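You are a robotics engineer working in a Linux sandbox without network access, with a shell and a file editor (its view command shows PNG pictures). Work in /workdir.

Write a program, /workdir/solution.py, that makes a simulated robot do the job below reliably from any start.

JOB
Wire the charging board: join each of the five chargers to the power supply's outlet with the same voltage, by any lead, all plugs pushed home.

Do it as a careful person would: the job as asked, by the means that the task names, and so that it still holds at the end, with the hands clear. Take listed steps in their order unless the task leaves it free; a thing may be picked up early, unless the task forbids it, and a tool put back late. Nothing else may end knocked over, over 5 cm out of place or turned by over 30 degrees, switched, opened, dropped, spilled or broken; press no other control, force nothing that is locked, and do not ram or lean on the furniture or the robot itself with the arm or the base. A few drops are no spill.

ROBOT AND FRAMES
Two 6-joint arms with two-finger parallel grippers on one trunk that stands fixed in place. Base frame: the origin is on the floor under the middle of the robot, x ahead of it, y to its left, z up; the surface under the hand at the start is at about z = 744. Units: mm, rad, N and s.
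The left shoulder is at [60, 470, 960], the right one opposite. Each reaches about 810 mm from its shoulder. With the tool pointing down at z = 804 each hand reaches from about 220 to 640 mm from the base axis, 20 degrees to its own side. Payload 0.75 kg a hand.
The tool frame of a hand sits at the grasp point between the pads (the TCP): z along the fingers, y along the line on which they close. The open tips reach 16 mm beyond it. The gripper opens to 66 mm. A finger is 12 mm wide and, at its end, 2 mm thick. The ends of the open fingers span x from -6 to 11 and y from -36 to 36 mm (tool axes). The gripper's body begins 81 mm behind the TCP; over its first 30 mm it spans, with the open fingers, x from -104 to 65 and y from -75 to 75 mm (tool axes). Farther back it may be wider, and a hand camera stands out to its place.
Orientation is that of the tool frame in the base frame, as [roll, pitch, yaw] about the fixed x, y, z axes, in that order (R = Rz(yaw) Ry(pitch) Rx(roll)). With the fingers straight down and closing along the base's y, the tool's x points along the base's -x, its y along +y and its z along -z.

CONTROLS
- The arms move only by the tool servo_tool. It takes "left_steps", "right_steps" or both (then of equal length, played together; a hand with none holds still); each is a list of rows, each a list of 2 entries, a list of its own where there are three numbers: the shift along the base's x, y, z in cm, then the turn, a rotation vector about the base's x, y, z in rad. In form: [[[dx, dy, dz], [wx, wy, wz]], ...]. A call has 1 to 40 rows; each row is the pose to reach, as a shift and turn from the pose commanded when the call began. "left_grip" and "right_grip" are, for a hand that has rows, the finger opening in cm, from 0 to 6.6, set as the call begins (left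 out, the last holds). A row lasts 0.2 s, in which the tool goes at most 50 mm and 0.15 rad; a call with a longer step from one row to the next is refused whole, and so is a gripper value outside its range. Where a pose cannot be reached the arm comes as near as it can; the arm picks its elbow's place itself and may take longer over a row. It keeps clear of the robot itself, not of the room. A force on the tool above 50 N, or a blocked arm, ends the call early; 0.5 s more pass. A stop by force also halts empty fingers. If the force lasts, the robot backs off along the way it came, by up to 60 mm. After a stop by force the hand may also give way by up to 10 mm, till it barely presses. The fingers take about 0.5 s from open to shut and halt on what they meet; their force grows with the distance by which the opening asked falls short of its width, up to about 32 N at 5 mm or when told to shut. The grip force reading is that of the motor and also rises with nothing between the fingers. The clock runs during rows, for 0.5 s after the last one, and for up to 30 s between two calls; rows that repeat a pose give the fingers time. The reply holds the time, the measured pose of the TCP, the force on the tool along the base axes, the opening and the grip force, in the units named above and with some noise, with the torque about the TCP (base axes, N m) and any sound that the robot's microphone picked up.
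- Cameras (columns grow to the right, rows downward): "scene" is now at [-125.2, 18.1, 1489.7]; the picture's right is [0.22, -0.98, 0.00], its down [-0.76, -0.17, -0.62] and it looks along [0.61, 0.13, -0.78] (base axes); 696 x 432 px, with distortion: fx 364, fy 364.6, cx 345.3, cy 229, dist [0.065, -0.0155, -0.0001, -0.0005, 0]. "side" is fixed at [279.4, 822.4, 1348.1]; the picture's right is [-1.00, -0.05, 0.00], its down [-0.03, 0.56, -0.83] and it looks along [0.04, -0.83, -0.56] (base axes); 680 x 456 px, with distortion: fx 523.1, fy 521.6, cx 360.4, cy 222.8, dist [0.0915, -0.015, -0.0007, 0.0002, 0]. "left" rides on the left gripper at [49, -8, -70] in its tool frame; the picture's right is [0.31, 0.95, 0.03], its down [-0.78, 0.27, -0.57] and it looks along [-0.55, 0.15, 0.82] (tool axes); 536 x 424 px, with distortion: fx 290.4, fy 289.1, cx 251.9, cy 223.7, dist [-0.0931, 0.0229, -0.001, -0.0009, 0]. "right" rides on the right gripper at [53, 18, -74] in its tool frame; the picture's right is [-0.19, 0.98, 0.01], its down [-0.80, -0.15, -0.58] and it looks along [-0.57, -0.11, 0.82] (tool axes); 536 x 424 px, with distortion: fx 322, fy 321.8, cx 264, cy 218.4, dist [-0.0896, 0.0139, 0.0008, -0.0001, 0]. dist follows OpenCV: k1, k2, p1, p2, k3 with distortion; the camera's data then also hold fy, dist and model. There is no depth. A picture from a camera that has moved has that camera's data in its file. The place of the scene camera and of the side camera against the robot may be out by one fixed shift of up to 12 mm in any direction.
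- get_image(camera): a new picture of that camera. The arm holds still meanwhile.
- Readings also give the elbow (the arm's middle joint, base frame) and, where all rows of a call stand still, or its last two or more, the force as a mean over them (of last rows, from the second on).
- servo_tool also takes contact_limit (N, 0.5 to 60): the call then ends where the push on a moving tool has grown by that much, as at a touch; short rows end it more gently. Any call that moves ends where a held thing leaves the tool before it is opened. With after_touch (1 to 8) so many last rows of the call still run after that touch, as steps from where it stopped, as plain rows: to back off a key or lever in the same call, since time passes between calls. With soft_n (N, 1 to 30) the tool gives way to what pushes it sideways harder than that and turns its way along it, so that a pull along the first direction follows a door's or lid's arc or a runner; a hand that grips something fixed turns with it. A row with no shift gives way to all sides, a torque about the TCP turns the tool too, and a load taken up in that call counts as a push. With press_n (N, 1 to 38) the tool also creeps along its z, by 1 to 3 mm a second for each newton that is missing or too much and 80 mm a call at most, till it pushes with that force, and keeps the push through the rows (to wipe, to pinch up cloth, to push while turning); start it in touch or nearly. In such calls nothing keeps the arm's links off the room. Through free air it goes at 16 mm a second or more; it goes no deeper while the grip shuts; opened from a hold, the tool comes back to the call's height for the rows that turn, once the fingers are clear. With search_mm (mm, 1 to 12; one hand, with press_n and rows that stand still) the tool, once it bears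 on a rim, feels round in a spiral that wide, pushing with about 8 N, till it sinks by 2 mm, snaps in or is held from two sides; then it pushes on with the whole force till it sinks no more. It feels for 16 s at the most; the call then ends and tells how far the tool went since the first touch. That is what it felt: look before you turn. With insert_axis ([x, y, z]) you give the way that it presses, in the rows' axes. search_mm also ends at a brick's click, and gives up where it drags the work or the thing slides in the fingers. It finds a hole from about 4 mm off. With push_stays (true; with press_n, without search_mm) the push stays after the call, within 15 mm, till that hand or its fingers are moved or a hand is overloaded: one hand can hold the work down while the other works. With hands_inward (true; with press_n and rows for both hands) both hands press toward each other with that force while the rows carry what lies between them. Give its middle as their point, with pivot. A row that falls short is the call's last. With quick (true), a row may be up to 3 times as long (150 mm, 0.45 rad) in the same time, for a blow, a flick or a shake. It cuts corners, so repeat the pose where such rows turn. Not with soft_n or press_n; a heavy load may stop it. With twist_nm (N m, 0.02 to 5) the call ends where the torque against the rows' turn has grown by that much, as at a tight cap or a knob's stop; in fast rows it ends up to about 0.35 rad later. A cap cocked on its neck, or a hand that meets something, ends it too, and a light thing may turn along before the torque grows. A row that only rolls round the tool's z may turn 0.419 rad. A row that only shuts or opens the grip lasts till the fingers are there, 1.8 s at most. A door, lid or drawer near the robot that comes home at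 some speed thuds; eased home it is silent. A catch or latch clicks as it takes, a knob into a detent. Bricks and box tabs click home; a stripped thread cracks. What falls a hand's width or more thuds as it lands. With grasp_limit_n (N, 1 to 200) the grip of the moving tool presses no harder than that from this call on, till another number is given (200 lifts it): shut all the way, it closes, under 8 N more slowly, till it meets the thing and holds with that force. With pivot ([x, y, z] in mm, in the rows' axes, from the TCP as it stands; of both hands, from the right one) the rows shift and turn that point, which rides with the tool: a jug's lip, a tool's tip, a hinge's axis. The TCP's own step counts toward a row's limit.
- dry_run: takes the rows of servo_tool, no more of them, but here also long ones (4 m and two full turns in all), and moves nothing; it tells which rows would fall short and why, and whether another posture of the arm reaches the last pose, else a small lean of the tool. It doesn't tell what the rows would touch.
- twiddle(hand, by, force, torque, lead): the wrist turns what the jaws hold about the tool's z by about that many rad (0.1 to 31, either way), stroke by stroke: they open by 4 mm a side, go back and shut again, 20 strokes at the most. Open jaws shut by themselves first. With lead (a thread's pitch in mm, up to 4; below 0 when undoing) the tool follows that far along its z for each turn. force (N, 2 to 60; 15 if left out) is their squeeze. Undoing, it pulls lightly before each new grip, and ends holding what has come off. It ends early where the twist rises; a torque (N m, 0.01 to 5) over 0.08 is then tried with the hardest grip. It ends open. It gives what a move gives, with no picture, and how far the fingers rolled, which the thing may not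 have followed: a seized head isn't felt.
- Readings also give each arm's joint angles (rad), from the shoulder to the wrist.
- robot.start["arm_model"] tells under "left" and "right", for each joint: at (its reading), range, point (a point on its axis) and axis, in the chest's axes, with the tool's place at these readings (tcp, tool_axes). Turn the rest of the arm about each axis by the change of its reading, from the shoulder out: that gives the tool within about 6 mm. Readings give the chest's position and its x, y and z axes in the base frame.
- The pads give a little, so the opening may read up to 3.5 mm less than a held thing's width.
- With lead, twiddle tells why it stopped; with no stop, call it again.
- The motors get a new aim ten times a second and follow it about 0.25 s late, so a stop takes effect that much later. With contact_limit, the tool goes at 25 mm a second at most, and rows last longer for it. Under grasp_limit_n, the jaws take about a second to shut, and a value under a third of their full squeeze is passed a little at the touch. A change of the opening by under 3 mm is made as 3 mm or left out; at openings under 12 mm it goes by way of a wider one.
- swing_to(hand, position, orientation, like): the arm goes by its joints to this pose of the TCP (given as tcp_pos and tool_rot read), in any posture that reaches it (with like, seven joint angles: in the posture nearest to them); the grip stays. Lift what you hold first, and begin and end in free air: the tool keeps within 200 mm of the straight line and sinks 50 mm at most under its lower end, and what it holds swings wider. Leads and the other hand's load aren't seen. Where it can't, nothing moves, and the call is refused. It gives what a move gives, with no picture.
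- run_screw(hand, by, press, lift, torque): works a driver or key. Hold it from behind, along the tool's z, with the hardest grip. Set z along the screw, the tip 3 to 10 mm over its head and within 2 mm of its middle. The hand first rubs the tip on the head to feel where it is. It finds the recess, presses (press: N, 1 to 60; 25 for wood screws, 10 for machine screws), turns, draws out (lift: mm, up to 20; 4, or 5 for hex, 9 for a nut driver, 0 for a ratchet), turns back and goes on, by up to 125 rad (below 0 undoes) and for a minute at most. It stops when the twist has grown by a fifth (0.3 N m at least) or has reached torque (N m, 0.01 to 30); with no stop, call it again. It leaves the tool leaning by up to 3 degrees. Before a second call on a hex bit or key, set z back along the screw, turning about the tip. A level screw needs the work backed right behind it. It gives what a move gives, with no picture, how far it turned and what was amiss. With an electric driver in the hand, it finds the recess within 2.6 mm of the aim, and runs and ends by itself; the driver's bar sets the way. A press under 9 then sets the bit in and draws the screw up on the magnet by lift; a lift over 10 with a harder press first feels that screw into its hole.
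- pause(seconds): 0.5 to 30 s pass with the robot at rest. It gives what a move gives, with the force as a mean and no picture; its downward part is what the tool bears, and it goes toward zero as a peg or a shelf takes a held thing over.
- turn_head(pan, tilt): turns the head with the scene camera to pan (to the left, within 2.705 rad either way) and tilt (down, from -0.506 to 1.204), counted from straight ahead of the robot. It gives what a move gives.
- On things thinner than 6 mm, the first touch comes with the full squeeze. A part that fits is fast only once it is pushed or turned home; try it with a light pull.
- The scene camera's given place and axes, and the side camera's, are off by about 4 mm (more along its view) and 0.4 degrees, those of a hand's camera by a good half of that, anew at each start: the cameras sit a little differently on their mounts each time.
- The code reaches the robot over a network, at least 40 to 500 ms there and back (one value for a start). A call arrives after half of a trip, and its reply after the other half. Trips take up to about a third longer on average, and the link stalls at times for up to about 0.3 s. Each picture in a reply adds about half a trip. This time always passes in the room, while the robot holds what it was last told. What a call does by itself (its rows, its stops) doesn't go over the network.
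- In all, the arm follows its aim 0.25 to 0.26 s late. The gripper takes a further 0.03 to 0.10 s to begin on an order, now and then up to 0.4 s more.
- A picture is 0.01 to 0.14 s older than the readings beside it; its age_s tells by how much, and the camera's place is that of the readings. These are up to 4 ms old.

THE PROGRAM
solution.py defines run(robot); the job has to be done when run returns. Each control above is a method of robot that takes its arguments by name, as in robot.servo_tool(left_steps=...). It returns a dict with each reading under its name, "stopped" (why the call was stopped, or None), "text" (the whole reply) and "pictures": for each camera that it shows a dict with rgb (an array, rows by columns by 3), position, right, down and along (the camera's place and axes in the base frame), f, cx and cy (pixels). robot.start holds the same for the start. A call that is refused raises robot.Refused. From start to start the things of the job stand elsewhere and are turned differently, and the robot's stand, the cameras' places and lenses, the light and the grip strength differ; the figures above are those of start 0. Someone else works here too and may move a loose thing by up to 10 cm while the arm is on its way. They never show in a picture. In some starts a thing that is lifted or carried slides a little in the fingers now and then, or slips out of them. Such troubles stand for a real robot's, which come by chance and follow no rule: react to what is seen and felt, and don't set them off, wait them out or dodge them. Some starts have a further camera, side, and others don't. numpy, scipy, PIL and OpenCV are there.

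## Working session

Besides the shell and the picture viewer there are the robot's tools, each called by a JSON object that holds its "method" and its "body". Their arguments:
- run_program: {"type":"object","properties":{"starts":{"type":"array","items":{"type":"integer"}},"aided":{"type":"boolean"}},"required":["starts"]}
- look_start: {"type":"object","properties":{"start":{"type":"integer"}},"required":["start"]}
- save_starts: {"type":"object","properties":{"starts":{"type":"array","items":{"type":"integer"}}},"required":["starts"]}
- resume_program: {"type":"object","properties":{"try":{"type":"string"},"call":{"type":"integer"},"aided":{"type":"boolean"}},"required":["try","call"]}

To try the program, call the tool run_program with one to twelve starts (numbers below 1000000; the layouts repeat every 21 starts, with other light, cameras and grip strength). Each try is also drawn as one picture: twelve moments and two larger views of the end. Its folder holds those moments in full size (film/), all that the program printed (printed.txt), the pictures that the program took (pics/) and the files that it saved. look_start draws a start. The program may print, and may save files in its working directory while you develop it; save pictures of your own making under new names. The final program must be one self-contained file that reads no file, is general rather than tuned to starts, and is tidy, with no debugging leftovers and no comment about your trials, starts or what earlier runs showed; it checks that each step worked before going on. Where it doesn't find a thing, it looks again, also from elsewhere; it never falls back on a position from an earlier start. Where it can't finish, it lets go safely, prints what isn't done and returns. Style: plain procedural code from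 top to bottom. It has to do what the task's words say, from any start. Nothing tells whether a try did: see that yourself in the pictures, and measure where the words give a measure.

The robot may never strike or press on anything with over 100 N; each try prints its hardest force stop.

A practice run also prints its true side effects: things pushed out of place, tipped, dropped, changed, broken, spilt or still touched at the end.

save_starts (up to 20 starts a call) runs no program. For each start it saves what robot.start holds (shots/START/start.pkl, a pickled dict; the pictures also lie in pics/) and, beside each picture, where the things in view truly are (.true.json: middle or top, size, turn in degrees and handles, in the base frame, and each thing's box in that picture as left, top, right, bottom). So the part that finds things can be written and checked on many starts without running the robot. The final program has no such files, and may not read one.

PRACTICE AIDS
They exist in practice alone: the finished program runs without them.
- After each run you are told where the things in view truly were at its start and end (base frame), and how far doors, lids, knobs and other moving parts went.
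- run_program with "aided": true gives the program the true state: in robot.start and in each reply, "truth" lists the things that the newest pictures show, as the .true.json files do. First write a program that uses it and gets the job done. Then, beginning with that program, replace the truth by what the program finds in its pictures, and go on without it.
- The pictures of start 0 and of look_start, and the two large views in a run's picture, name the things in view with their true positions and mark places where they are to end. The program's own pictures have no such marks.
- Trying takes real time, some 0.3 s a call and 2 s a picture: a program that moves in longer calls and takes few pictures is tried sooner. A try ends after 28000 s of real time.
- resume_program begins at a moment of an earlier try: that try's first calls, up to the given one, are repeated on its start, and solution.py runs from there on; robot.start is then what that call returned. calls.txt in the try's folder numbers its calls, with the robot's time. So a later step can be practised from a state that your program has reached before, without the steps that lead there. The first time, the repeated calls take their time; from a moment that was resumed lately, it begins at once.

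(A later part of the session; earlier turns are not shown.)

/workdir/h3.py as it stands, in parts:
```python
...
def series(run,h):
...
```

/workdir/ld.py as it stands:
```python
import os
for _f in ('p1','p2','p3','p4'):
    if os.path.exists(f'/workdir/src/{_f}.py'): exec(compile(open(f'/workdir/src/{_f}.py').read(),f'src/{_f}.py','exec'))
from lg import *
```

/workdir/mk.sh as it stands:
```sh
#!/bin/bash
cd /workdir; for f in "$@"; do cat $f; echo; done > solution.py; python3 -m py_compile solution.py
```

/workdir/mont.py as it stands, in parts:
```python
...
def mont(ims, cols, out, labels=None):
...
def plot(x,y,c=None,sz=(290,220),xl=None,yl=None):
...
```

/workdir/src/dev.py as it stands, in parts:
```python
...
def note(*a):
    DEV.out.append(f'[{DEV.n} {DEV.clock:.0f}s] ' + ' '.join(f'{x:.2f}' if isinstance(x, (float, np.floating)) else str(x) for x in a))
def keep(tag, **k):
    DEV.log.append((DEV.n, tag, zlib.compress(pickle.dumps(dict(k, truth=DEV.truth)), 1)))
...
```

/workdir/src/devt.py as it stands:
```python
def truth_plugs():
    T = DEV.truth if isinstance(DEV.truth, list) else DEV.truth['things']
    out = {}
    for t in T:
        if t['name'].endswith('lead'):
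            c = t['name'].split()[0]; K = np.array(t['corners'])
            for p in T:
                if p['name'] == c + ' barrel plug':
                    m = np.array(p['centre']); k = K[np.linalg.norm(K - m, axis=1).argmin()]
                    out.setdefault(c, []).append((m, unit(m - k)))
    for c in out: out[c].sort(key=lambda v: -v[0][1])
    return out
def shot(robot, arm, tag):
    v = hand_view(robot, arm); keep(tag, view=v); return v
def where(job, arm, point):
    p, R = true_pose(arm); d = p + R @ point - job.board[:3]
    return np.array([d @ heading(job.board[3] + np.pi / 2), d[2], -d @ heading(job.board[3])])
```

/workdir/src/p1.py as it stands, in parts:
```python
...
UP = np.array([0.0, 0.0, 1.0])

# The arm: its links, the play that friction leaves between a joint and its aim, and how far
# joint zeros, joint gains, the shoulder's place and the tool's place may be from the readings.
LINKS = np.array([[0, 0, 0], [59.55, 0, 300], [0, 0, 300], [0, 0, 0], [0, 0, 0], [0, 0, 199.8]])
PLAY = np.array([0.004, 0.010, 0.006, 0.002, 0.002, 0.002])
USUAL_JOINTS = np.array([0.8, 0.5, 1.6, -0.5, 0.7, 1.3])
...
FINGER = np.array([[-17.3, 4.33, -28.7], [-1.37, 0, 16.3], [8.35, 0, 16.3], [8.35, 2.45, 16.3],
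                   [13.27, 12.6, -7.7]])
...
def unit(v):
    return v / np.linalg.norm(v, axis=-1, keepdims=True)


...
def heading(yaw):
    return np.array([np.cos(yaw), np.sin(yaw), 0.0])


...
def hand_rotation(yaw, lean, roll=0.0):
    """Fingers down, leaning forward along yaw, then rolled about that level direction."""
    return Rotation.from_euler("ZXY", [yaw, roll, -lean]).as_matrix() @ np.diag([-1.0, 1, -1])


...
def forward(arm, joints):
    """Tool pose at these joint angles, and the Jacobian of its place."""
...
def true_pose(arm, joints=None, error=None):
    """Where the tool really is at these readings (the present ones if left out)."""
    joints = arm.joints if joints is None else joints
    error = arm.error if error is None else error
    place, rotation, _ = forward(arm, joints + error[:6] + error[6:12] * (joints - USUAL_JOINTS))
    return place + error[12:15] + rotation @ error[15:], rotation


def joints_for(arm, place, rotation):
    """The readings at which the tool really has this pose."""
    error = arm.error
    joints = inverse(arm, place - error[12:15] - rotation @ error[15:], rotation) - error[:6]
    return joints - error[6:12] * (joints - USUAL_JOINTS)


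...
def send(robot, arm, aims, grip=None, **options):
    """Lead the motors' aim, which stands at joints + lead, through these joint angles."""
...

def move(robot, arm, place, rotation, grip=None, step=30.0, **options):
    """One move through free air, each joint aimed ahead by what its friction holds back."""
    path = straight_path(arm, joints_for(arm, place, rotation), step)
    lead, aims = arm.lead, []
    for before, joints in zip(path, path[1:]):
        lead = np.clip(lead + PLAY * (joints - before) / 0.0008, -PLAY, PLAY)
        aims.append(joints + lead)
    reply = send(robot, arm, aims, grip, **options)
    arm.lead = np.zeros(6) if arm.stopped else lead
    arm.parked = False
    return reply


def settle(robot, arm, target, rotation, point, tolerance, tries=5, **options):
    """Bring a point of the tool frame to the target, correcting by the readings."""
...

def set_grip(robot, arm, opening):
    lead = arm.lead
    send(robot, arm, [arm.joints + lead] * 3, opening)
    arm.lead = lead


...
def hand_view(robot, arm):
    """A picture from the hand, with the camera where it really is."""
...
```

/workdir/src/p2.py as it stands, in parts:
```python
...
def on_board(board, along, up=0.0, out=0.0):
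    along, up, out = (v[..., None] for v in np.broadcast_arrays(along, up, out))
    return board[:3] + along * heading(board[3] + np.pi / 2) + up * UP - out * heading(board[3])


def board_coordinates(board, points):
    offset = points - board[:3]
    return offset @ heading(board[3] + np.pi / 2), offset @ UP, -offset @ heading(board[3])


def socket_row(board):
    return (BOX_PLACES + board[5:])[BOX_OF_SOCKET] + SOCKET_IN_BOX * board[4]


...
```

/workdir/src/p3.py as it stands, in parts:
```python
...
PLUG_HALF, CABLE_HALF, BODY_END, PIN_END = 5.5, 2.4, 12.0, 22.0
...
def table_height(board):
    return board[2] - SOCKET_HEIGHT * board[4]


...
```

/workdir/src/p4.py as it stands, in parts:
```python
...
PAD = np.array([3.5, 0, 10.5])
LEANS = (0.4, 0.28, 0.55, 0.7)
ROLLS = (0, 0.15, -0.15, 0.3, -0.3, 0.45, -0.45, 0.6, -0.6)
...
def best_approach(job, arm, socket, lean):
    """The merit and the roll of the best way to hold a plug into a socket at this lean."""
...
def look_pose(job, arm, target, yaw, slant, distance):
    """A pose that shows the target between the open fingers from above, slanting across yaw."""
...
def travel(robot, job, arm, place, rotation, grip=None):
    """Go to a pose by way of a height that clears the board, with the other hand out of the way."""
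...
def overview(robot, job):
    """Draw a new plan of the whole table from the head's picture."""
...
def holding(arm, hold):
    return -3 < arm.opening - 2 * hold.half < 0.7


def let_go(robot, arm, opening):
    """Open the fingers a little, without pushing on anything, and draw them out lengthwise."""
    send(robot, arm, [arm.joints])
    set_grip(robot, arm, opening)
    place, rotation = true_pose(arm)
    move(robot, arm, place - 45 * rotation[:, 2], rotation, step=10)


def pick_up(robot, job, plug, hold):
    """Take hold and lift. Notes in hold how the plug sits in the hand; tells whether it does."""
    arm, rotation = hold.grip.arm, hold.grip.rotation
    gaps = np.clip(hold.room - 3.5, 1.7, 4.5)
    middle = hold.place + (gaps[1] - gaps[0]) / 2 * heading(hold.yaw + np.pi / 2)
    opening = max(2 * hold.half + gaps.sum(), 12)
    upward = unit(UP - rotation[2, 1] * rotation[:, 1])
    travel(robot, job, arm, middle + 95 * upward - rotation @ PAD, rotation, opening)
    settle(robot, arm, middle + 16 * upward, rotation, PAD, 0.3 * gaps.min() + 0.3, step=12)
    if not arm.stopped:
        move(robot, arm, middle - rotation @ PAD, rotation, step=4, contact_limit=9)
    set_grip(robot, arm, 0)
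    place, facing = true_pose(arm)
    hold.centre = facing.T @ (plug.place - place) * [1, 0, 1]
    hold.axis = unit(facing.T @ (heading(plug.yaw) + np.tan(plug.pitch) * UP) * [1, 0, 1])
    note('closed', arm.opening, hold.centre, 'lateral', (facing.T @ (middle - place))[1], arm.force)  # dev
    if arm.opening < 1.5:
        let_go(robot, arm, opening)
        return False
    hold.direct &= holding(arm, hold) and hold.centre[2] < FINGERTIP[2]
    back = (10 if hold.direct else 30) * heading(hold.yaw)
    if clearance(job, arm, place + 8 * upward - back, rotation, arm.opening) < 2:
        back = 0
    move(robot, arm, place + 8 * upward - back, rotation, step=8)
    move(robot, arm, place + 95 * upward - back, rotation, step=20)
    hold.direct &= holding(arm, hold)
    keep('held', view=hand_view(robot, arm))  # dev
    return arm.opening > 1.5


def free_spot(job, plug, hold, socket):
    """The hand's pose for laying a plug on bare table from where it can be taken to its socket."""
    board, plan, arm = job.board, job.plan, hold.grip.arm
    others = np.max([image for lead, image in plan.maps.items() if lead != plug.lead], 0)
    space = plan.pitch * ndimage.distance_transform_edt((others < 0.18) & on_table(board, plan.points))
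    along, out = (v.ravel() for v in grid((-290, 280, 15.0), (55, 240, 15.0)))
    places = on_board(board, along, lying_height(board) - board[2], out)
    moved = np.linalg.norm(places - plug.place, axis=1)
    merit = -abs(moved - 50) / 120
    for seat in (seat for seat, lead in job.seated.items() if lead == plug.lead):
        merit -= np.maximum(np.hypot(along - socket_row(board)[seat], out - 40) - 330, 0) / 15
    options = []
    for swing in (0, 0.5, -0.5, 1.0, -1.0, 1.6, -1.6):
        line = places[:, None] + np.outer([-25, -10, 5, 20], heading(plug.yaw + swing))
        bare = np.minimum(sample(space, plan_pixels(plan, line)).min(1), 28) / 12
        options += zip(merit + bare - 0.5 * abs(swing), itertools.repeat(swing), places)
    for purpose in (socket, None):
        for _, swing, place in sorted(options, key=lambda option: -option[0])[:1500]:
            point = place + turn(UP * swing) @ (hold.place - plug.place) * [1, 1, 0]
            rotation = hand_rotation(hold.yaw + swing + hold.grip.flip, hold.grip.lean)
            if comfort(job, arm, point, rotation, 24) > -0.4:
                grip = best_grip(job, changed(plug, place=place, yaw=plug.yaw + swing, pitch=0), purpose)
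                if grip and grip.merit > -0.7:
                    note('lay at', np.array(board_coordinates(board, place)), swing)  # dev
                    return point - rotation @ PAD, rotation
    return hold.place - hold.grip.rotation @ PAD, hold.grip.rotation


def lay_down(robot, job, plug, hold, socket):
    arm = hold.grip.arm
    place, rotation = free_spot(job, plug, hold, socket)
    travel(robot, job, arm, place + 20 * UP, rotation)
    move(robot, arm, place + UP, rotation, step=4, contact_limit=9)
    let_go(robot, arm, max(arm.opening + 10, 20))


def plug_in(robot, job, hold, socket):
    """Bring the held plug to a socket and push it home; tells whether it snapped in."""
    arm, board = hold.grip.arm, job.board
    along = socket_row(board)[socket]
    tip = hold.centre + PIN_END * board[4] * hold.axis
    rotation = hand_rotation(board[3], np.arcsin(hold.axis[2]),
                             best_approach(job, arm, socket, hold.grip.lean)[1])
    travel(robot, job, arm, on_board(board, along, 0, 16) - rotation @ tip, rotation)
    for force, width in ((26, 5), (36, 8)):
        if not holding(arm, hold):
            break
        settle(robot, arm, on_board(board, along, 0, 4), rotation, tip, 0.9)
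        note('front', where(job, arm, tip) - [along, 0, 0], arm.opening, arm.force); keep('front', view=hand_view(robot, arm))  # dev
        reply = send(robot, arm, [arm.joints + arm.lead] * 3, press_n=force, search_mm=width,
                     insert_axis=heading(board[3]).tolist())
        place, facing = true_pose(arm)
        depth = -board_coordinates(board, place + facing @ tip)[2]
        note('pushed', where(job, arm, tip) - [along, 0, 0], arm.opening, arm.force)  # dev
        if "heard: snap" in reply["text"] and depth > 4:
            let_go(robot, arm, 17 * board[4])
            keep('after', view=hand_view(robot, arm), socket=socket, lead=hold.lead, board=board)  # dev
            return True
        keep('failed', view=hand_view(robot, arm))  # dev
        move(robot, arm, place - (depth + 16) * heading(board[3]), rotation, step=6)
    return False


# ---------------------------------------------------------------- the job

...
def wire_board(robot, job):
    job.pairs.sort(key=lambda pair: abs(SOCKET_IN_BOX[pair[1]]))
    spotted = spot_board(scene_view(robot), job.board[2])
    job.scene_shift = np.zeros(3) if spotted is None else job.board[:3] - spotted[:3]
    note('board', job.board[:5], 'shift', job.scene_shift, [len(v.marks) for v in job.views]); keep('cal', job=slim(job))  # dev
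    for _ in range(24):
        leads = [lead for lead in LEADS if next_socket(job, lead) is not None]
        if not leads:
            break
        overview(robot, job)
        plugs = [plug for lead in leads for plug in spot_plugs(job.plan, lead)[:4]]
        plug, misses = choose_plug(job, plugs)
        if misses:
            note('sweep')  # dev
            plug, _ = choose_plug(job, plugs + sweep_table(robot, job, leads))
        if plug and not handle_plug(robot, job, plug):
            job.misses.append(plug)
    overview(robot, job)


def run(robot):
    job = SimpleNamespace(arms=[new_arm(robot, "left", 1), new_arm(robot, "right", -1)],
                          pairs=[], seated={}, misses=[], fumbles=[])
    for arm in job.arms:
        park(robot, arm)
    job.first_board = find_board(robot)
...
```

View /workdir/v/m.png

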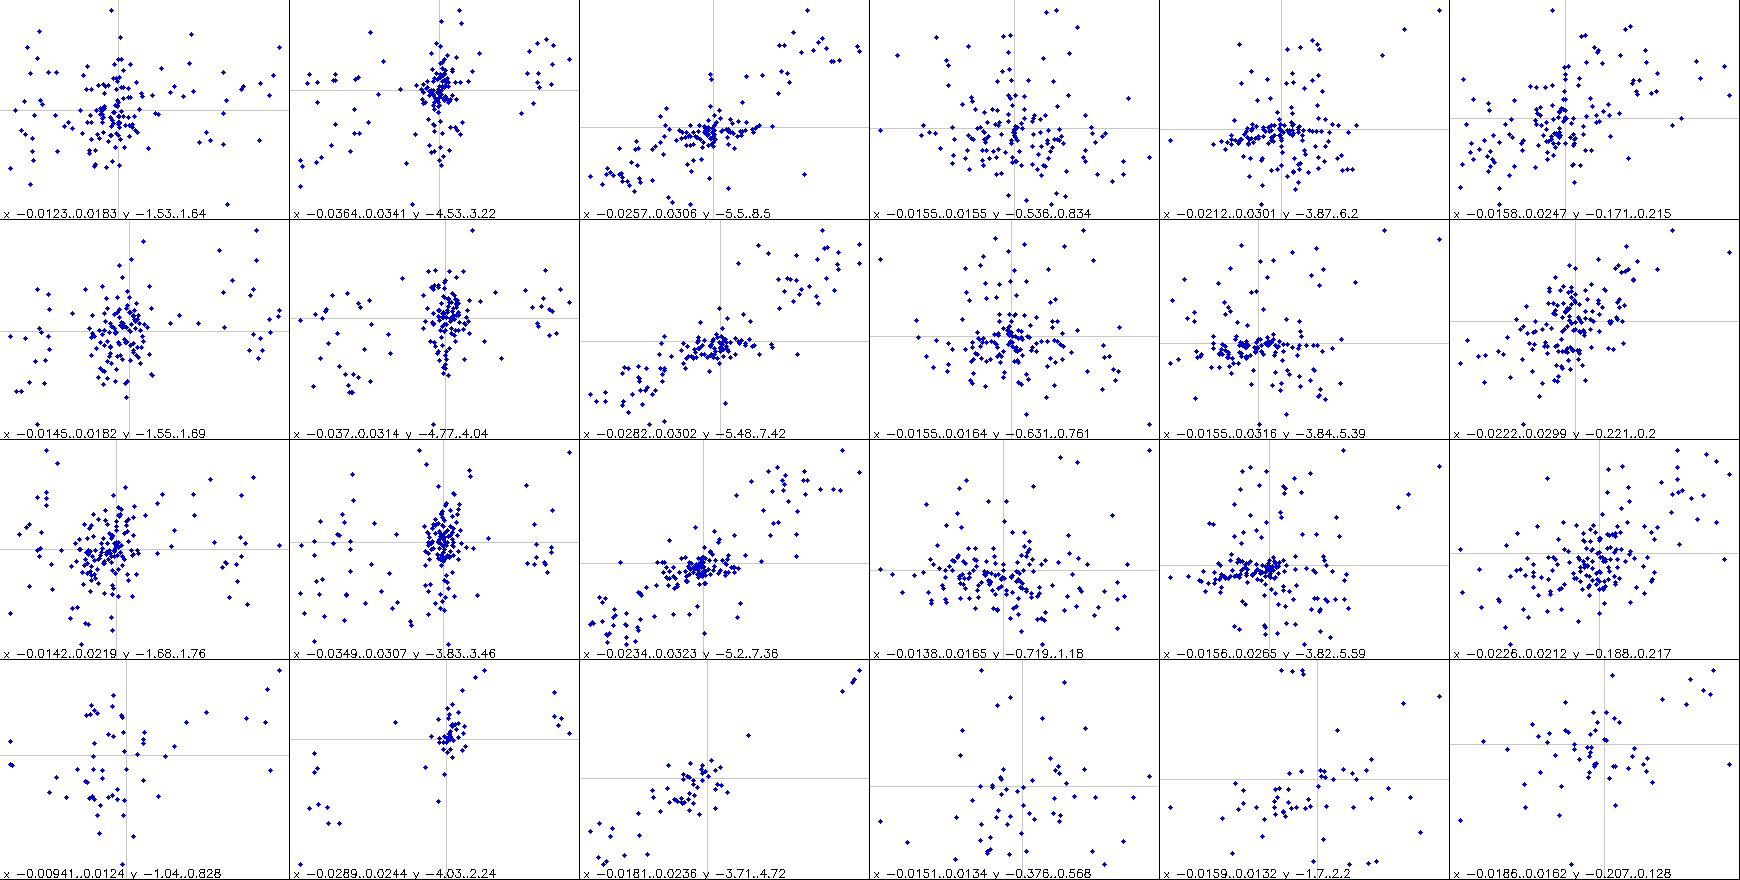

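```bash
cd /workdir && cat > h4.py <<'E'
from h3 import *
np.set_printoptions(precision=1,suppress=True,linewidth=200,floatmode='fixed',formatter={'float':lambda v:f'{v:6.1f}'})
arm,S=series(sys.argv[1],sys.argv[2])
for a,b in zip(S,S[1:]):
    if int(sys.argv[3])<=b['n']<=int(sys.argv[4]): print(b['n'],'S' if b['stop'] else ' ',np.clip(1000*(b['q']-a['q']),-99,99),1000*(b['c']-b['q']),b['tau'],b['F'])
E
python3 h4.py runs/014_start3 left 100 140
```

```text
100   [ -99.0  -99.0   99.0   99.0  -76.3  -99.0] [  15.6   -9.8   18.4  -24.1  -28.5   20.1] [  -0.3   -0.2    1.1   -0.3    0.7   -0.1] [   4.2   -0.8    0.6]
102   [  99.0   99.0  -99.0   96.5  -99.0   99.0] [  -4.3   20.9  -24.1   19.3   -0.8   -6.1] [  -0.2   -0.4   -2.3    0.3   -1.4    0.1] [  -5.7    3.7    0.7]
103   [  -6.1   29.7   29.3   23.4  -92.1   -2.0] [ -11.3   20.9   -8.1   20.7   -2.6  -24.1] [  -0.3    1.0    0.9   -0.2    0.1   -0.0] [   0.5   -1.2    2.4]
105   [  -1.3  -35.9  -25.4   -3.6   66.4    7.0] [  -9.9   -6.1  -18.7   14.3    1.2  -13.6] [  -0.0   -1.2   -0.6    0.1    0.2    0.0] [   0.2   -0.2   -3.4]
106   [  99.0  -99.0   99.0  -99.0  -99.0   99.0] [  -9.1    5.6    4.7   37.5  -31.8  -42.1] [   0.5   -0.2    1.4    0.2    0.5   -0.0] [   4.8   -2.2   -1.4]
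107   [   0.9   90.0   40.4  -99.0  -99.0   99.0] [ -18.5   30.1   -3.8   46.2  -26.1  -50.5] [  -0.4    1.3    1.5    0.1    0.5    0.0] [   0.5   -1.9    3.3]
109   [  -3.5  -79.7  -23.5   99.0   88.6  -99.0] [ -14.9    8.2  -17.1   48.2  -15.4  -56.0] [  -0.1   -1.4   -1.0   -0.1   -0.2   -0.0] [   0.2   -0.5   -4.2]
110   [ -27.8   99.0  -99.0   99.0   99.0  -87.0] [ -14.6   18.4  -20.5   17.9   -5.1  -18.5] [  -0.0   -0.1   -1.9   -0.2   -1.2   -0.0] [  -5.3    3.4    1.5]
111   [  -5.2   99.0   38.9  -34.0  -99.0   66.0] [ -14.1   19.1   -8.1   15.7  -12.3   -8.0] [  -0.0    1.0    0.5    0.1   -0.2    0.1] [   0.5   -0.3    2.8]
112   [   1.0   34.8    2.6  -12.3  -40.3   28.0] [ -11.5   26.5  -14.1   19.1  -13.1   -9.2] [  -0.4    3.2    1.1    0.1   -0.7    0.1] [  -1.0   -0.7    9.8]
113   [   6.3    1.3    1.2    3.4   10.2    5.0] [ -17.7   25.2  -15.4   15.7  -23.3  -14.2] [  -0.8    3.1   -0.4   -0.2   -1.5    0.2] [  -5.8    2.6   11.2]
114   [   9.9   -1.5  -26.5   18.1   17.5   -2.0] [  -5.3   -3.7  -19.0   18.6  -10.2  -18.4] [   0.1   -0.9   -0.5   -0.1    0.2   -0.1] [  -0.2    0.3   -2.7]
115   [   7.2  -99.0  -37.2   33.9   99.0  -80.0] [  -5.3   -5.1  -18.7   20.0   -5.7  -19.9] [   0.3   -1.3   -0.7   -0.1    0.3   -0.1] [   0.4    0.5   -3.9]
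117   [ -99.0  -57.4   64.1  -18.2  -99.0  -99.0] [   2.2   19.7  -10.0  -27.5    5.6   26.6] [  -0.3    1.0    0.6   -0.1    0.1   -0.1] [  -0.5   -0.7    2.3]
118   [   9.7   99.0   72.0  -99.0  -99.0   99.0] [   0.0   23.4  -17.7  -26.2   13.8   34.3] [  -0.3    1.5    1.2    0.1    0.3    0.1] [   0.6   -1.0    3.3]
119   [  -4.7    8.1  -17.8   21.1   17.2  -12.0] [  -0.3   21.8  -26.9  -30.0    7.9   28.8] [   0.1   -0.5   -2.1   -0.2   -0.9   -0.0] [  -5.3    2.7    0.9]
120   [ -13.8   10.9  -14.6    9.1  -16.0  -30.0] [   4.6   20.2  -30.5  -32.4   15.5   34.4] [   0.4    0.2   -1.9   -0.2   -1.1   -0.0] [  -5.4    3.3    2.8]
121   [  -0.1    7.0  -19.7    4.0   18.2   -9.0] [   2.5   21.0  -32.6  -24.6   18.3   27.3] [  -0.1   -0.1   -1.9   -0.2   -0.9   -0.0] [  -5.7    2.4    1.7]
123   [  -8.8   14.7  -27.8   28.1   15.9  -36.0] [  -1.5   22.3  -36.1  -27.4    9.8   27.9] [  -0.2    0.3   -3.0   -0.4   -1.5   -0.1] [ -10.0    3.9    4.2]
124   [  13.1  -14.6   29.7  -35.2  -12.9   45.0] [   8.2   -3.8  -13.4  -23.0    7.1   29.0] [   0.1   -0.7    1.3    0.2    0.7    0.0] [   5.4   -2.2   -3.4]
125   [  12.0  -15.1   29.4  -25.0   -8.3   35.0] [   7.5   -3.6  -14.1  -17.5    7.8   25.1] [  -0.2   -0.7    1.6    0.1    0.8    0.0] [   5.7   -3.2   -3.6]
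126   [ -13.6    1.9  -11.2   37.1   -6.4  -32.0] [   1.9   20.8  -30.1  -24.7   13.3   23.8] [  -0.4   -0.5   -2.2   -0.3   -0.9   -0.0] [  -5.9    1.8    0.9]
127   [  -5.8   13.3  -19.4    6.8    9.1  -24.0] [   2.8   21.5  -32.7  -29.1   18.6   29.3] [  -0.4    0.3   -1.5   -0.3   -0.7   -0.1] [  -5.4    1.5    2.4]
128   [  -7.3   14.8  -28.1   17.4   14.5  -28.0] [   0.2   22.6  -36.6  -32.4   14.1   33.2] [   0.1    1.4   -2.3   -0.3   -1.4   -0.1] [  -9.5    4.4    6.5]
129   [  11.2  -15.4   31.5  -28.2  -13.9   35.0] [  11.8   -2.7  -15.7  -35.1   12.5   44.4] [  -0.1   -0.7    1.5    0.1    0.8    0.0] [   5.6   -2.8   -3.5]
130   [  11.5  -15.7   28.5  -24.3   -9.2   33.0] [  11.6   -1.9  -15.5  -30.4   14.1   42.6] [  -0.0   -0.6    1.5    0.2    0.8    0.0] [   5.6   -2.8   -3.4]
131   [  -6.0    6.2  -15.9   21.2    9.5  -10.0] [   2.2   19.4  -28.2  -30.0   13.6   34.3] [   0.1    0.1   -1.8   -0.2   -0.9   -0.0] [  -5.4    2.8    2.3]
132   [  -7.4   10.5  -17.6    1.8    3.2  -14.0] [   1.1   19.7  -29.1  -23.5   10.7   25.0] [   0.3    0.1   -1.4   -0.1   -0.7    0.0] [  -3.8    2.5    1.8]
133   [ -11.6   13.2  -25.7   38.3    6.7  -46.0] [   0.8   22.0  -33.8  -35.7    9.7   31.2] [  -0.7    0.9   -2.3   -0.3   -1.2   -0.1] [  -9.5    2.5    5.1]
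134   [  -1.4    3.5   -8.4    9.8    9.0  -10.0] [  -1.8   24.3  -36.6  -38.3    4.0   29.9] [  -0.6    1.4   -3.7   -0.5   -2.0   -0.1] [ -14.5    5.0    8.0]
135   [  -1.0    2.3   -6.3    7.1    7.1   -9.0] [  -4.7   27.8  -41.6  -38.3    0.3   27.8] [  -0.2    1.9   -4.6   -0.5   -2.6   -0.1] [ -17.6    7.3   10.2]
136   [  -1.3    8.7  -12.7   14.1   10.6  -16.0] [  -7.3   24.9  -40.3  -45.3   -7.7   32.8] [  -0.6    1.9   -5.1   -0.6   -2.8   -0.1] [ -19.7    7.2   11.0]
137   [  -1.1    4.7   -4.2    1.7    2.6  -10.0] [ -10.1   26.2  -47.5  -44.1   -9.9   32.0] [  -1.0    1.4   -6.5   -0.8   -3.4   -0.1] [ -23.3    8.0   11.1]
138   [  -0.8    5.5   -9.6   11.3   11.6  -12.0] [ -13.1   26.6  -49.4  -48.5  -17.9   33.2] [  -1.4    2.0   -7.2   -1.0   -3.9   -0.1] [ -27.1    8.7   13.9]
139   [  -1.1    3.7   -5.9    6.7    6.6   -9.0] [ -15.7   29.0  -55.2  -48.4  -20.8   31.5] [  -1.4    2.1   -8.3   -1.0   -4.5   -0.1] [ -30.3   10.1   15.3]
140   [  -1.7    5.8   -8.7   12.1    6.9  -12.0] [ -17.7   29.2  -58.2  -53.7  -23.9   32.9] [  -1.7    3.1   -8.1   -1.1   -4.7   -0.2] [ -31.9   10.2   18.1]
```

```bash
cd /workdir && cat > h5.py <<'E'
from h3 import *
import re
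np.set_printoptions(linewidth=200,formatter={'float':lambda v:f'{v:6.1f}'})
D=[];T=[]
for run in ('runs/014_start3','runs/014_start4','runs/014_start7'):
    S={s['n']:s for h in ('left','right') for s in series(run,h)[1]}
    ns=[int(l[1:].split()[0]) for l in open(run+'/notes.txt') if ' push ' in l]
    for n in ns:
        if n-1 in ns: continue
        m=n
        while m+1 in ns: m+=1
        a,b=S[n-2],S[m]
        d=(b['c']-b['q'])-(a['c']-a['q']); t=b['tau']-a['tau']; D.append(d);T.append(t)
        print(run[-1],n,1000*d,10*t,b['F']-a['F'])
D=np.array(D);T=np.array(T); print((T*T).sum(0)/(D*T).sum(0))
E
python3 h5.py
```

```text
3 83 [ -23.1   10.2  -29.2   -3.2  -38.2  -19.4] [ -13.7   24.6  -68.7  -10.0  -40.5   -1.6] [ -26.7    8.5   15.0]
3 134 [ -18.8    9.6  -29.1  -30.3  -34.5    7.9] [ -19.6   30.2  -67.8  -10.4  -39.5   -1.9] [ -28.1    7.7   16.3]
4 82 [ -15.9    5.8  -14.2  -11.5  -27.4   -4.7] [ -17.9   24.1  -42.6   -9.3  -23.3   -0.2] [ -19.3    1.8   12.6]
4 150 [  -5.7   10.3  -15.7   -2.7  -15.3   -7.9] [  -8.4   17.9  -26.4   -3.7  -23.6   -1.1] [ -13.5   -7.7    7.6]
4 192 [ -13.4    6.5   -9.0  -12.1  -28.6    4.9] [  -1.8   27.2  -19.3   -2.3  -26.2   -1.0] [ -11.4    7.7    9.6]
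4 266 [ -25.5   11.4  -15.8  -24.6  -48.2   -1.7] [ -20.2   35.5  -47.1  -10.5  -54.3   -2.3] [ -26.2   17.3   15.2]
4 319 [ -12.1    7.2   -9.1  -19.6  -29.4    5.1] [ -12.9   10.9  -35.4   -7.2  -34.0   -1.2] [ -16.5   10.6    7.6]
4 368 [  -8.5    6.8  -15.3    5.1  -27.0  -10.2] [  -9.3   29.5  -36.2   -3.6  -28.4   -0.2] [ -18.5   -8.3   11.6]
4 416 [ -38.7   -9.3   -3.7  -23.2   -5.8    0.4] [ -36.1   -9.8  -27.8  -11.7  -18.8   -0.4] [ -12.7    4.2    2.1]
7 86 [  -5.4    9.3  -18.0   -9.2  -10.5    3.8] [  -9.2   26.6  -26.9   -3.7  -17.9   -1.0] [ -14.4    3.3   10.2]
7 207 [ -12.3    6.1   -9.3   -8.1  -33.4   -2.1] [  -9.8   26.9  -28.1   -2.8  -34.0   -0.9] [ -17.7   13.7   10.0]
7 256 [  -7.6    5.1   -7.4   -6.8  -24.9    3.8] [  -5.1   28.0  -28.6   -2.1  -26.0   -0.0] [ -15.7   -8.7   10.0]
7 301 [ -10.0    3.6   -8.1   -6.5  -26.8   -1.5] [ -16.8   24.3  -28.8   -6.0  -32.9   -0.9] [ -17.6   10.8    9.6]
7 348 [  -7.2    8.6  -14.7   -5.1  -15.3    4.3] [  -8.0   33.6  -28.6   -3.3  -23.8   -0.5] [ -16.6   -5.9   11.8]
7 418 [ -11.1   12.0  -22.5    5.7  -12.8  -13.8] [  -5.4   21.3  -25.4   -0.2  -24.9   -0.2] [ -14.7  -13.8    8.2]
7 466 [ -13.1    4.7  -14.3    2.2  -27.4  -10.4] [  -4.7   15.1  -41.9   -5.8  -29.0   -1.4] [ -16.6    8.4    8.6]
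7 515 [  -9.8    2.1   -2.8  -13.8  -36.2    5.0] [ -17.8   19.6  -25.2   -5.3  -31.9   -1.5] [ -16.9  -11.7    8.3]
7 560 [ -11.7    8.3  -13.9   -5.9  -25.5   -7.4] [  -4.8   15.2  -27.9   -3.5  -27.9   -0.9] [ -13.8   -9.6    7.2]
[  97.5  331.6  252.2   57.2  112.8   66.5]
```

```bash
cd /workdir && cat > h6.py <<'E'
from h3 import *
X=[[] for _ in range(6)]
for c,(run,h) in enumerate((('runs/014_start7','left'),('runs/014_start7','right'),('runs/014_start4','left'),('runs/014_start4','right'),('runs/014_start3','left'))):
    arm,S=series(run,h)
    for z,a,b in zip(S,S[1:],S[2:]):
        if b['stop'] or a['stop'] or abs(b['c']-a['c'])[:3].max()>.15 or max(np.linalg.norm(s['F']) for s in (a,b))>10.5: continue
        d1,d2=a['q']-z['q'],b['q']-a['q']; dd=(b['c']-b['q'])-(a['c']-a['q'])
        for j in range(6):
            if d1[j]*d2[j]<0 and min(abs(d1[j]),abs(d2[j]))>.003:
                X[j].append((np.linalg.norm((b['piv'][4]-b['piv'][min(j,2)])[:2]),dd[j]*np.sign(d2[j])*500,c))
mont([plot(*np.array(x).T,sz=(450,300),yl=(-5,20)) for x in X],3,'v/m.png')
for x in X:
    x=np.array(x); print([round(np.median(x[x[:,2]==c,1]),1) for c in range(5)])
E
python3 h6.py
```

```text
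[np.float64(5.0), np.float64(6.1), np.float64(4.9), np.float64(3.2), np.float64(4.0)]
[np.float64(14.0), np.float64(12.3), np.float64(11.9), np.float64(13.9), np.float64(11.4)]
[np.float64(6.4), np.float64(8.5), np.float64(6.6), np.float64(6.9), np.float64(7.4)]
[np.float64(1.6), np.float64(1.7), np.float64(2.3), np.float64(1.6), np.float64(0.8)]
[np.float64(2.1), np.float64(2.7), np.float64(1.3), np.float64(1.8), np.float64(1.5)]
[np.float64(5.5), np.float64(5.0), np.float64(7.4), np.float64(5.8), np.float64(5.1)]
```

View /workdir/v/m.png

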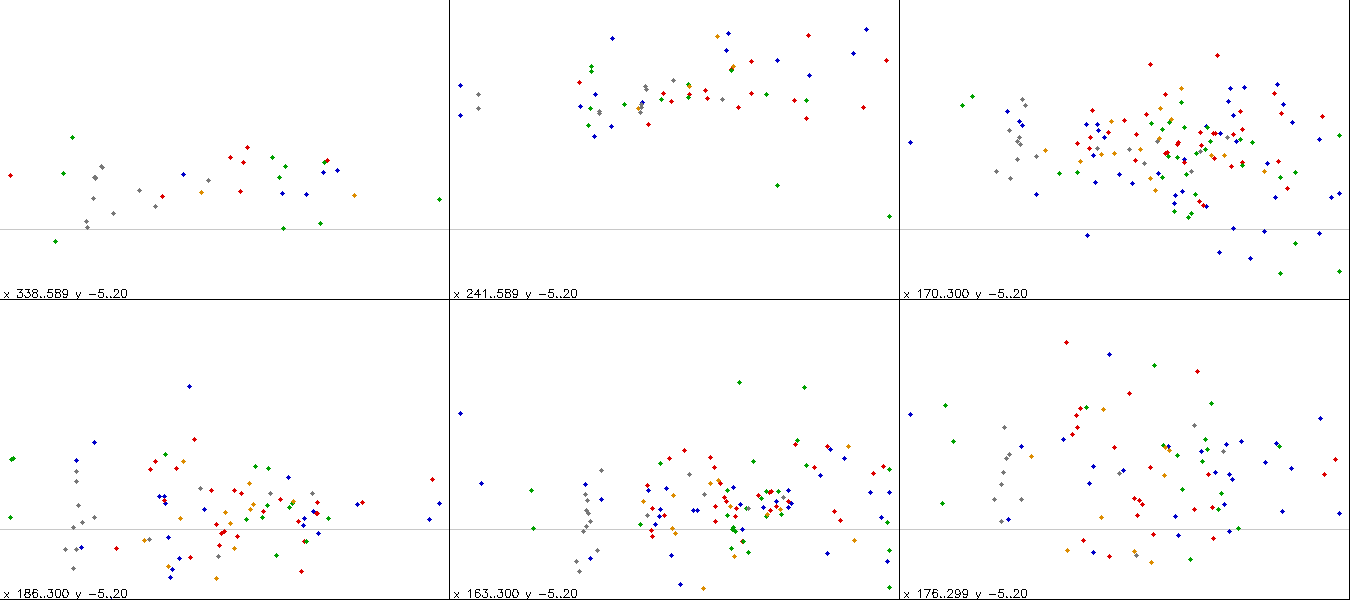

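```bash
cd /workdir && python3 - <<'E'
s=open('src/p1.py').read()
s=s.replace('''# The arm: its links, the play that friction leaves between a joint and its aim, and how far
# joint zeros, joint gains, the shoulder's place and the tool's place may be from the readings.''','''# The arm: its links, the joints' stiffness (N mm a rad), the play that friction leaves between a
# joint and its aim, and how far joint zeros, joint gains, the shoulder's place and the tool's
# place may be from the readings.''')
s=s.replace("PLAY = np.array([0.004, 0.010, 0.006, 0.002, 0.002, 0.002])","STIFFNESS = np.array([100e3, 320e3, 260e3, 55e3, 105e3, 50e3])\nPLAY = np.array([0.0042, 0.0125, 0.007, 0.0017, 0.002, 0.005])")
s=s.replace('''def move(robot, arm, place''','''def lead_after(lead, change):
    """How far the aim has to be ahead of the joints for them to make this change."""
    return np.clip(lead + PLAY * change / 0.0008, -PLAY, PLAY)


def move(robot, arm, place''').replace("lead = np.clip(lead + PLAY * (joints - before) / 0.0008, -PLAY, PLAY)","lead = lead_after(lead, joints - before)")
s=s.replace('''def set_grip(''','''def press(robot, arm, place, rotation, force):
    """Aim at a pose and so far past it that the soft joints, held there, push with this force."""
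    joints = joints_for(arm, place, rotation)
    aim = (joints + lead_after(0, joints - joints_for(arm, place - 5 * unit(force), rotation))
           + force @ forward(arm, joints)[2] / STIFFNESS)
    return send(robot, arm, np.linspace(arm.joints + arm.lead, aim, 5)[1:])


def set_grip(''')
open('src/p1.py','w').write(s)
s=open('src/p4.py').read()
old=s[s.index("def plug_in("):s.index("# ---------------------------------------------------------------- the job")]
new='''def push_home(robot, job, arm, socket, tip, rotation, offset):
    """Push the held plug's tip straight in, harder and harder; tells whether it snapped home."""
    board = job.board
    along, up = socket_row(board)[socket] + offset[0], offset[1]
    depth = 0
    for force in range(4, 41, 4):
        place = on_board(board, along, up, -depth - 1) - rotation @ tip
        reply = press(robot, arm, place, rotation, force * heading(board[3]))
        place, facing = true_pose(arm)
        now_along, now_up, out = board_coordinates(board, place + facing @ tip)
        note('push', force, where(job, arm, tip) - [socket_row(board)[socket], 0, 0], arm.opening, arm.force)  # dev
        depth = -out
        if "snap" in reply["text"] and depth > 4:
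            press(robot, arm, place, facing, 3 * heading(board[3]))
            return True
        strayed = np.hypot(now_along - along, now_up - up) > 5
        if arm.stopped or strayed or depth > 16 or (force >= 16 and depth < 2):
            break
        if force == 8:
            along, up = now_along, now_up
    return False


def plug_in(robot, job, hold, socket):
    """Bring the held plug to a socket and push it home; tells whether that worked."""
    arm, board = hold.grip.arm, job.board
    tip = hold.centre + PIN_END * board[4] * hold.axis
    rotation = hand_rotation(board[3], np.arcsin(hold.axis[2]),
                             best_approach(job, arm, socket, hold.grip.lean)[1])
    for aside, up in ((0, 0.3), (0, 2.5), (0, -2.5)):
        mouth = on_board(board, socket_row(board)[socket] + aside, up)
        travel(robot, job, arm, mouth - 17 * heading(board[3]) - rotation @ tip, rotation)
        if not holding(arm, hold):
            break
        for out, tries in ((12, 1), (7, 1), (3, 3)):
            settle(robot, arm, mouth - out * heading(board[3]), rotation, tip, 1.3, tries, step=3)
        note('front', where(job, arm, tip) - [socket_row(board)[socket], 0, 0], arm.opening, arm.force); keep('front', view=hand_view(robot, arm), hold=hold)  # dev
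        if push_home(robot, job, arm, socket, tip, rotation, (aside, up)):
            let_go(robot, arm, 17 * board[4])
            keep('after', view=hand_view(robot, arm), socket=socket, lead=hold.lead, board=board)  # dev
            return True
        keep('failed', view=hand_view(robot, arm), hold=hold); note('FAILED')  # dev
        move(robot, arm, true_pose(arm)[0] - 25 * heading(board[3]), rotation, step=4)
    return False


'''
s=s.replace(old,new)
s=s.replace('''    """Open the fingers a little, without pushing on anything, and draw them out lengthwise."""
    send(robot, arm, [arm.joints])
''','''    """Open the fingers a little and draw them out lengthwise."""
''')
old=s[s.index("    gaps = np.clip(hold.room - 3.5"):s.index("    hold.direct &= holding(arm, hold) and")]
new='''    gaps = np.clip(hold.room - 3, 2.5, 4.5)
    middle = hold.place + (gaps[1] - gaps[0]) / 2 * heading(hold.yaw + np.pi / 2)
    opening = max(2 * hold.half + gaps.sum(), 12)
    upward = unit(UP - rotation[2, 1] * rotation[:, 1])
    travel(robot, job, arm, middle + 95 * upward - rotation @ PAD, rotation, opening)
    for height, tries, step in ((24, 1, 12), (16, 5, 4), (-1, 1, 4)):
        settle(robot, arm, middle + height * upward, rotation, PAD, 0.3 * gaps.min(), tries, step=step)
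    place, facing = true_pose(arm)
    note('down', facing.T @ (middle - place) - PAD, arm.force); keep('down', view=hand_view(robot, arm), hold=hold)  # dev
    set_grip(robot, arm, 0)
    place, facing = true_pose(arm)
    # Fingertips that read close to the table are on it, whatever the readings say.
    hover = (place + FINGER[1:3] @ facing.T)[:, 2].min() - table_height(job.board)
    hold.centre = facing.T @ (plug.place + 0.7 * hover * (hover < 2.5) * UP - place) * [1, 0, 1]
    hold.axis = unit(facing.T @ (heading(plug.yaw) + np.tan(plug.pitch) * UP) * [1, 0, 1])
    note('closed', arm.opening, hold.centre, 'hover', hover, 'lateral', (facing.T @ (middle - place))[1])  # dev
    if arm.opening < EMPTY:
        let_go(robot, arm, opening)
        return False
'''
s=s.replace(old,new).replace("arm.opening > 1.5","arm.opening > EMPTY").replace("LEANS = (","EMPTY = 0.7\nLEANS = (")
s=s.replace("move(robot, arm, place + UP, rotation, step=4, contact_limit=9)","move(robot, arm, place + 2 * UP, rotation, step=4)")
s=s.replace("    for purpose in (socket, None):","    for purpose, least in ((socket, -0.35), (socket, -0.8), (None, -0.7)):").replace("grip.merit > -0.7:","grip.merit > least:")
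s=s.replace("for _ in range(24):","for _ in range(22):")
s=s.replace('''            job.misses.append(plug)
    overview(robot, job)
''','''            job.misses.append(plug)
    for socket, lead in sorted(job.seated.items()):  # dev
        target = on_board(job.board, socket_row(job.board)[socket], 0, 15)  # dev
        arm = job.arms[int(target[1] < 0)]  # dev
        pose = look_pose(job, arm, target, job.board[3], 0, 175)  # dev
        if pose: travel(robot, job, arm, *pose, grip=66); keep('check', view=hand_view(robot, arm), socket=socket, lead=lead, board=job.board)  # dev
        else: note('no check pose', socket)  # dev
    overview(robot, job)
''')
open('src/p4.py','w').write(s)
E
cat > nt.sh <<'E'
#!/bin/bash
sed -e 's/REPLY servo_tool//; s/stopped in row [0-9]* ([a-z]* hand)://; s/  */ /g; s/\[ /[/g; s/ \]/]/g; s/ [0-9]*s\]/]/' $1/notes.txt | cut -c1-${2:-170}
E
cat > ns.sh <<'E'
#!/bin/bash
./nt.sh $1 150 | grep -v "fit 0.[5-9]\|SEATED\|heard: snap" | awk '/ push /{p=$0; next} {if(p)print p; p=""; print}'
E
chmod +x ns.sh; echo './mk.sh src/p1.py src/p2.py src/p3.py src/p4.py src/devt.py src/dev.py' > mkd.sh; chmod +x mkd.sh; ./mkd.sh
```

```text
(no output)
```

{"method": "run_program", "body": {"starts": [3,4,13], "aided": true}}

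```text
start 3: the program ran to its end; ended at 680 s after 471 calls; force stops 0; side effects: none; picture: runs/015_start3/film.png
truly, at the start (base frame, mm): black lead middle [346.0, -74.0, 753.0]; black barrel plug middle [266.0, 119.0, 755.0], turned 142.0 degrees; black barrel plug middle [434.0, -261.0, 754.0], turned -103.0 degrees; red lead middle [305.0, 60.0, 751.0]; red barrel plug middle [284.0, 279.0, 754.0], turned -159.0 degrees; red barrel plug middle [316.0, -159.0, 754.0], turned 6.0 degrees; white lead middle [341.0, -24.0, 751.0]; white barrel plug middle [348.0, 196.0, 754.0], turned -149.0 degrees; white barrel plug middle [334.0, -243.0, 754.0], turned 2.0 degrees; blue lead middle [447.0, -47.0, 751.0]; blue barrel plug middle [390.0, 165.0, 754.0], turned -105.0 degrees; blue barrel plug middle [504.0, -259.0, 754.0], turned 15.0 degrees; yellow lead middle [409.0, 63.0, 752.0]; yellow barrel plug middle [416.0, 280.0, 754.0], turned -16.0 degrees; yellow barrel plug middle [416.0, -150.0, 754.0], turned -4.0 degrees; insert box middle [340.0, -323.0, 769.0], turned -41.0 degrees
truly, at the end (base frame, mm): black lead middle [425.0, -141.0, 765.0]; black barrel plug middle [513.0, -10.0, 783.0], turned -87.0 degrees; black barrel plug middle [528.0, -272.0, 784.0], turned -50.0 degrees; red lead middle [410.0, -16.0, 766.0]; red barrel plug middle [507.0, 103.0, 783.0], turned 88.0 degrees; red barrel plug middle [520.0, -122.0, 783.0], turned -171.0 degrees; white lead middle [408.0, 64.0, 766.0]; white barrel plug middle [501.0, 187.0, 783.0], turned 165.0 degrees; white barrel plug middle [515.0, -48.0, 784.0], turned 5.0 degrees; blue lead middle [422.0, -72.0, 764.0]; blue barrel plug middle [509.0, 65.0, 784.0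], turned 29.0 degrees; blue barrel plug middle [524.0, -197.0, 783.0], turned -90.0 degrees; yellow lead middle [408.0, 141.0, 764.0]; yellow barrel plug middle [496.0, 277.0, 783.0], turned 138.0 degrees; yellow barrel plug middle [511.0, 28.0, 783.0], turned 103.0 degrees; lock cylinder middle [355.0, 474.0, 773.0], turned -87.0 degrees
[(0, 'yellow'), (1, 'white'), (2, 'red'), (3, 'blue'), (4, 'yellow'), (5, 'black'), (6, 'white'), (7, 'red'), (8, 'blue'), (9, 'black')]

start 4: the program ran to its end; ended at 797 s after 440 calls; force stops 0; side effects: none; picture: runs/015_start4/film.png
truly, at the start (base frame, mm): black lead middle [293.0, 54.0, 742.0]; black barrel plug middle [262.0, 262.0, 745.0], turned 165.0 degrees; black barrel plug middle [283.0, -161.0, 745.0], turned -121.0 degrees; red lead middle [333.0, 105.0, 742.0]; red barrel plug middle [360.0, 309.0, 745.0], turned 125.0 degrees; red barrel plug middle [356.0, -104.0, 745.0], turned -44.0 degrees; white lead middle [413.0, 3.0, 742.0]; white barrel plug middle [368.0, 214.0, 745.0], turned 165.0 degrees; white barrel plug middle [405.0, -203.0, 745.0], turned -45.0 degrees; blue lead middle [453.0, 146.0, 742.0]; blue barrel plug middle [420.0, 358.0, 745.0], turned 68.0 degrees; blue barrel plug middle [495.0, -68.0, 745.0], turned 101.0 degrees; yellow lead middle [436.0, 55.0, 743.0]; yellow barrel plug middle [409.0, 266.0, 745.0], turned -173.0 degrees; yellow barrel plug middle [466.0, -153.0, 745.0], turned -174.0 degrees; insert box middle [327.0, -298.0, 762.0], turned -72.0 degrees
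truly, at the end (base frame, mm): black lead middle [430.0, 11.0, 764.0]; black barrel plug middle [499.0, 166.0, 774.0], turned -19.0 degrees; black barrel plug middle [530.0, -132.0, 774.0], turned -1.0 degrees; red lead middle [402.0, 122.0, 757.0]; red barrel plug middle [489.0, 251.0, 773.0], turned 165.0 degrees; red barrel plug middle [515.0, 18.0, 774.0], turned -80.0 degrees; white lead middle [430.0, -85.0, 754.0]; white barrel plug middle [511.0, 55.0, 773.0], turned 100.0 degrees; white barrel plug middle [538.0, -206.0, 773.0], turned 25.0 degrees; blue lead middle [396.0, 209.0, 755.0]; blue barrel plug middle [479.0, 340.0, 773.0], turned -90.0 degrees; blue barrel plug middle [506.0, 92.0, 773.0], turned 123.0 degrees; yellow lead middle [409.0, 32.0, 754.0]; yellow barrel plug middle [503.0, 129.0, 773.0], turned -173.0 degrees; yellow barrel plug middle [523.0, -57.0, 773.0], turned -178.0 degrees; left case latch middle [594.0, -507.0, 966.0], turned to 85.0 degrees (shut 0.0, open 85.0)
truly, parts that move: left case latch turns from 0 (shut) to 85 (open) degrees: 85 at the start, 85 to 85 on the way, 85 at the end
[(0, 'blue'), (1, 'red'), (2, 'black'), (3, 'yellow'), (4, 'blue'), (5, 'white'), (6, 'red'), (7, 'yellow'), (8, 'black'), (9, 'white')]

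start 13: the program ran to its end; ended at 867 s after 464 calls; force stops 1, the hardest at 50 N; side effects: none; picture: runs/015_start13/film.png
truly, at the start (base frame, mm): black lead middle [300.0, 34.0, 750.0]; black barrel plug middle [359.0, 236.0, 752.0], turned 138.0 degrees; black barrel plug middle [347.0, -157.0, 753.0], turned -60.0 degrees; red lead middle [329.0, -72.0, 749.0]; red barrel plug middle [358.0, 141.0, 752.0], turned -45.0 degrees; red barrel plug middle [283.0, -285.0, 752.0], turned 38.0 degrees; white lead middle [432.0, -170.0, 751.0]; white barrel plug middle [474.0, 39.0, 753.0], turned 69.0 degrees; white barrel plug middle [461.0, -380.0, 752.0], turned 99.0 degrees; blue lead middle [401.0, -28.0, 751.0]; blue barrel plug middle [417.0, 178.0, 753.0], turned 152.0 degrees; blue barrel plug middle [453.0, -233.0, 754.0], turned -72.0 degrees; yellow lead middle [434.0, -125.0, 750.0]; yellow barrel plug middle [422.0, 68.0, 752.0], turned -164.0 degrees; yellow barrel plug middle [378.0, -312.0, 753.0], turned -180.0 degrees; insert box middle [307.0, -372.0, 767.0], turned -109.0 degrees
truly, at the end (base frame, mm): black lead middle [423.0, -59.0, 770.0]; black barrel plug middle [527.0, 36.0, 781.0], turned -97.0 degrees; black barrel plug middle [511.0, -188.0, 781.0], turned 85.0 degrees; red lead middle [423.0, 5.0, 764.0]; red barrel plug middle [533.0, 120.0, 781.0], turned 171.0 degrees; red barrel plug middle [516.0, -113.0, 781.0], turned 58.0 degrees; white lead middle [417.0, -125.0, 761.0]; white barrel plug middle [520.0, -1.0, 780.0], turned 168.0 degrees; white barrel plug middle [505.0, -263.0, 781.0], turned -153.0 degrees; blue lead middle [436.0, 85.0, 764.0]; blue barrel plug middle [539.0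, 210.0, 781.0], turned 169.0 degrees; blue barrel plug middle [522.0, -39.0, 781.0], turned -97.0 degrees; yellow lead middle [419.0, -210.0, 763.0]; yellow barrel plug middle [519.0, -76.0, 781.0], turned -173.0 degrees; yellow barrel plug middle [500.0, -338.0, 781.0], turned -179.0 degrees; insert box middle [364.0, -554.0, 767.0], turned -99.0 degrees
[(0, 'blue'), (1, 'red'), (2, 'black'), (3, 'white'), (4, 'blue'), (5, 'yellow'), (6, 'red'), (7, 'black'), (8, 'white'), (9, 'yellow')]
```

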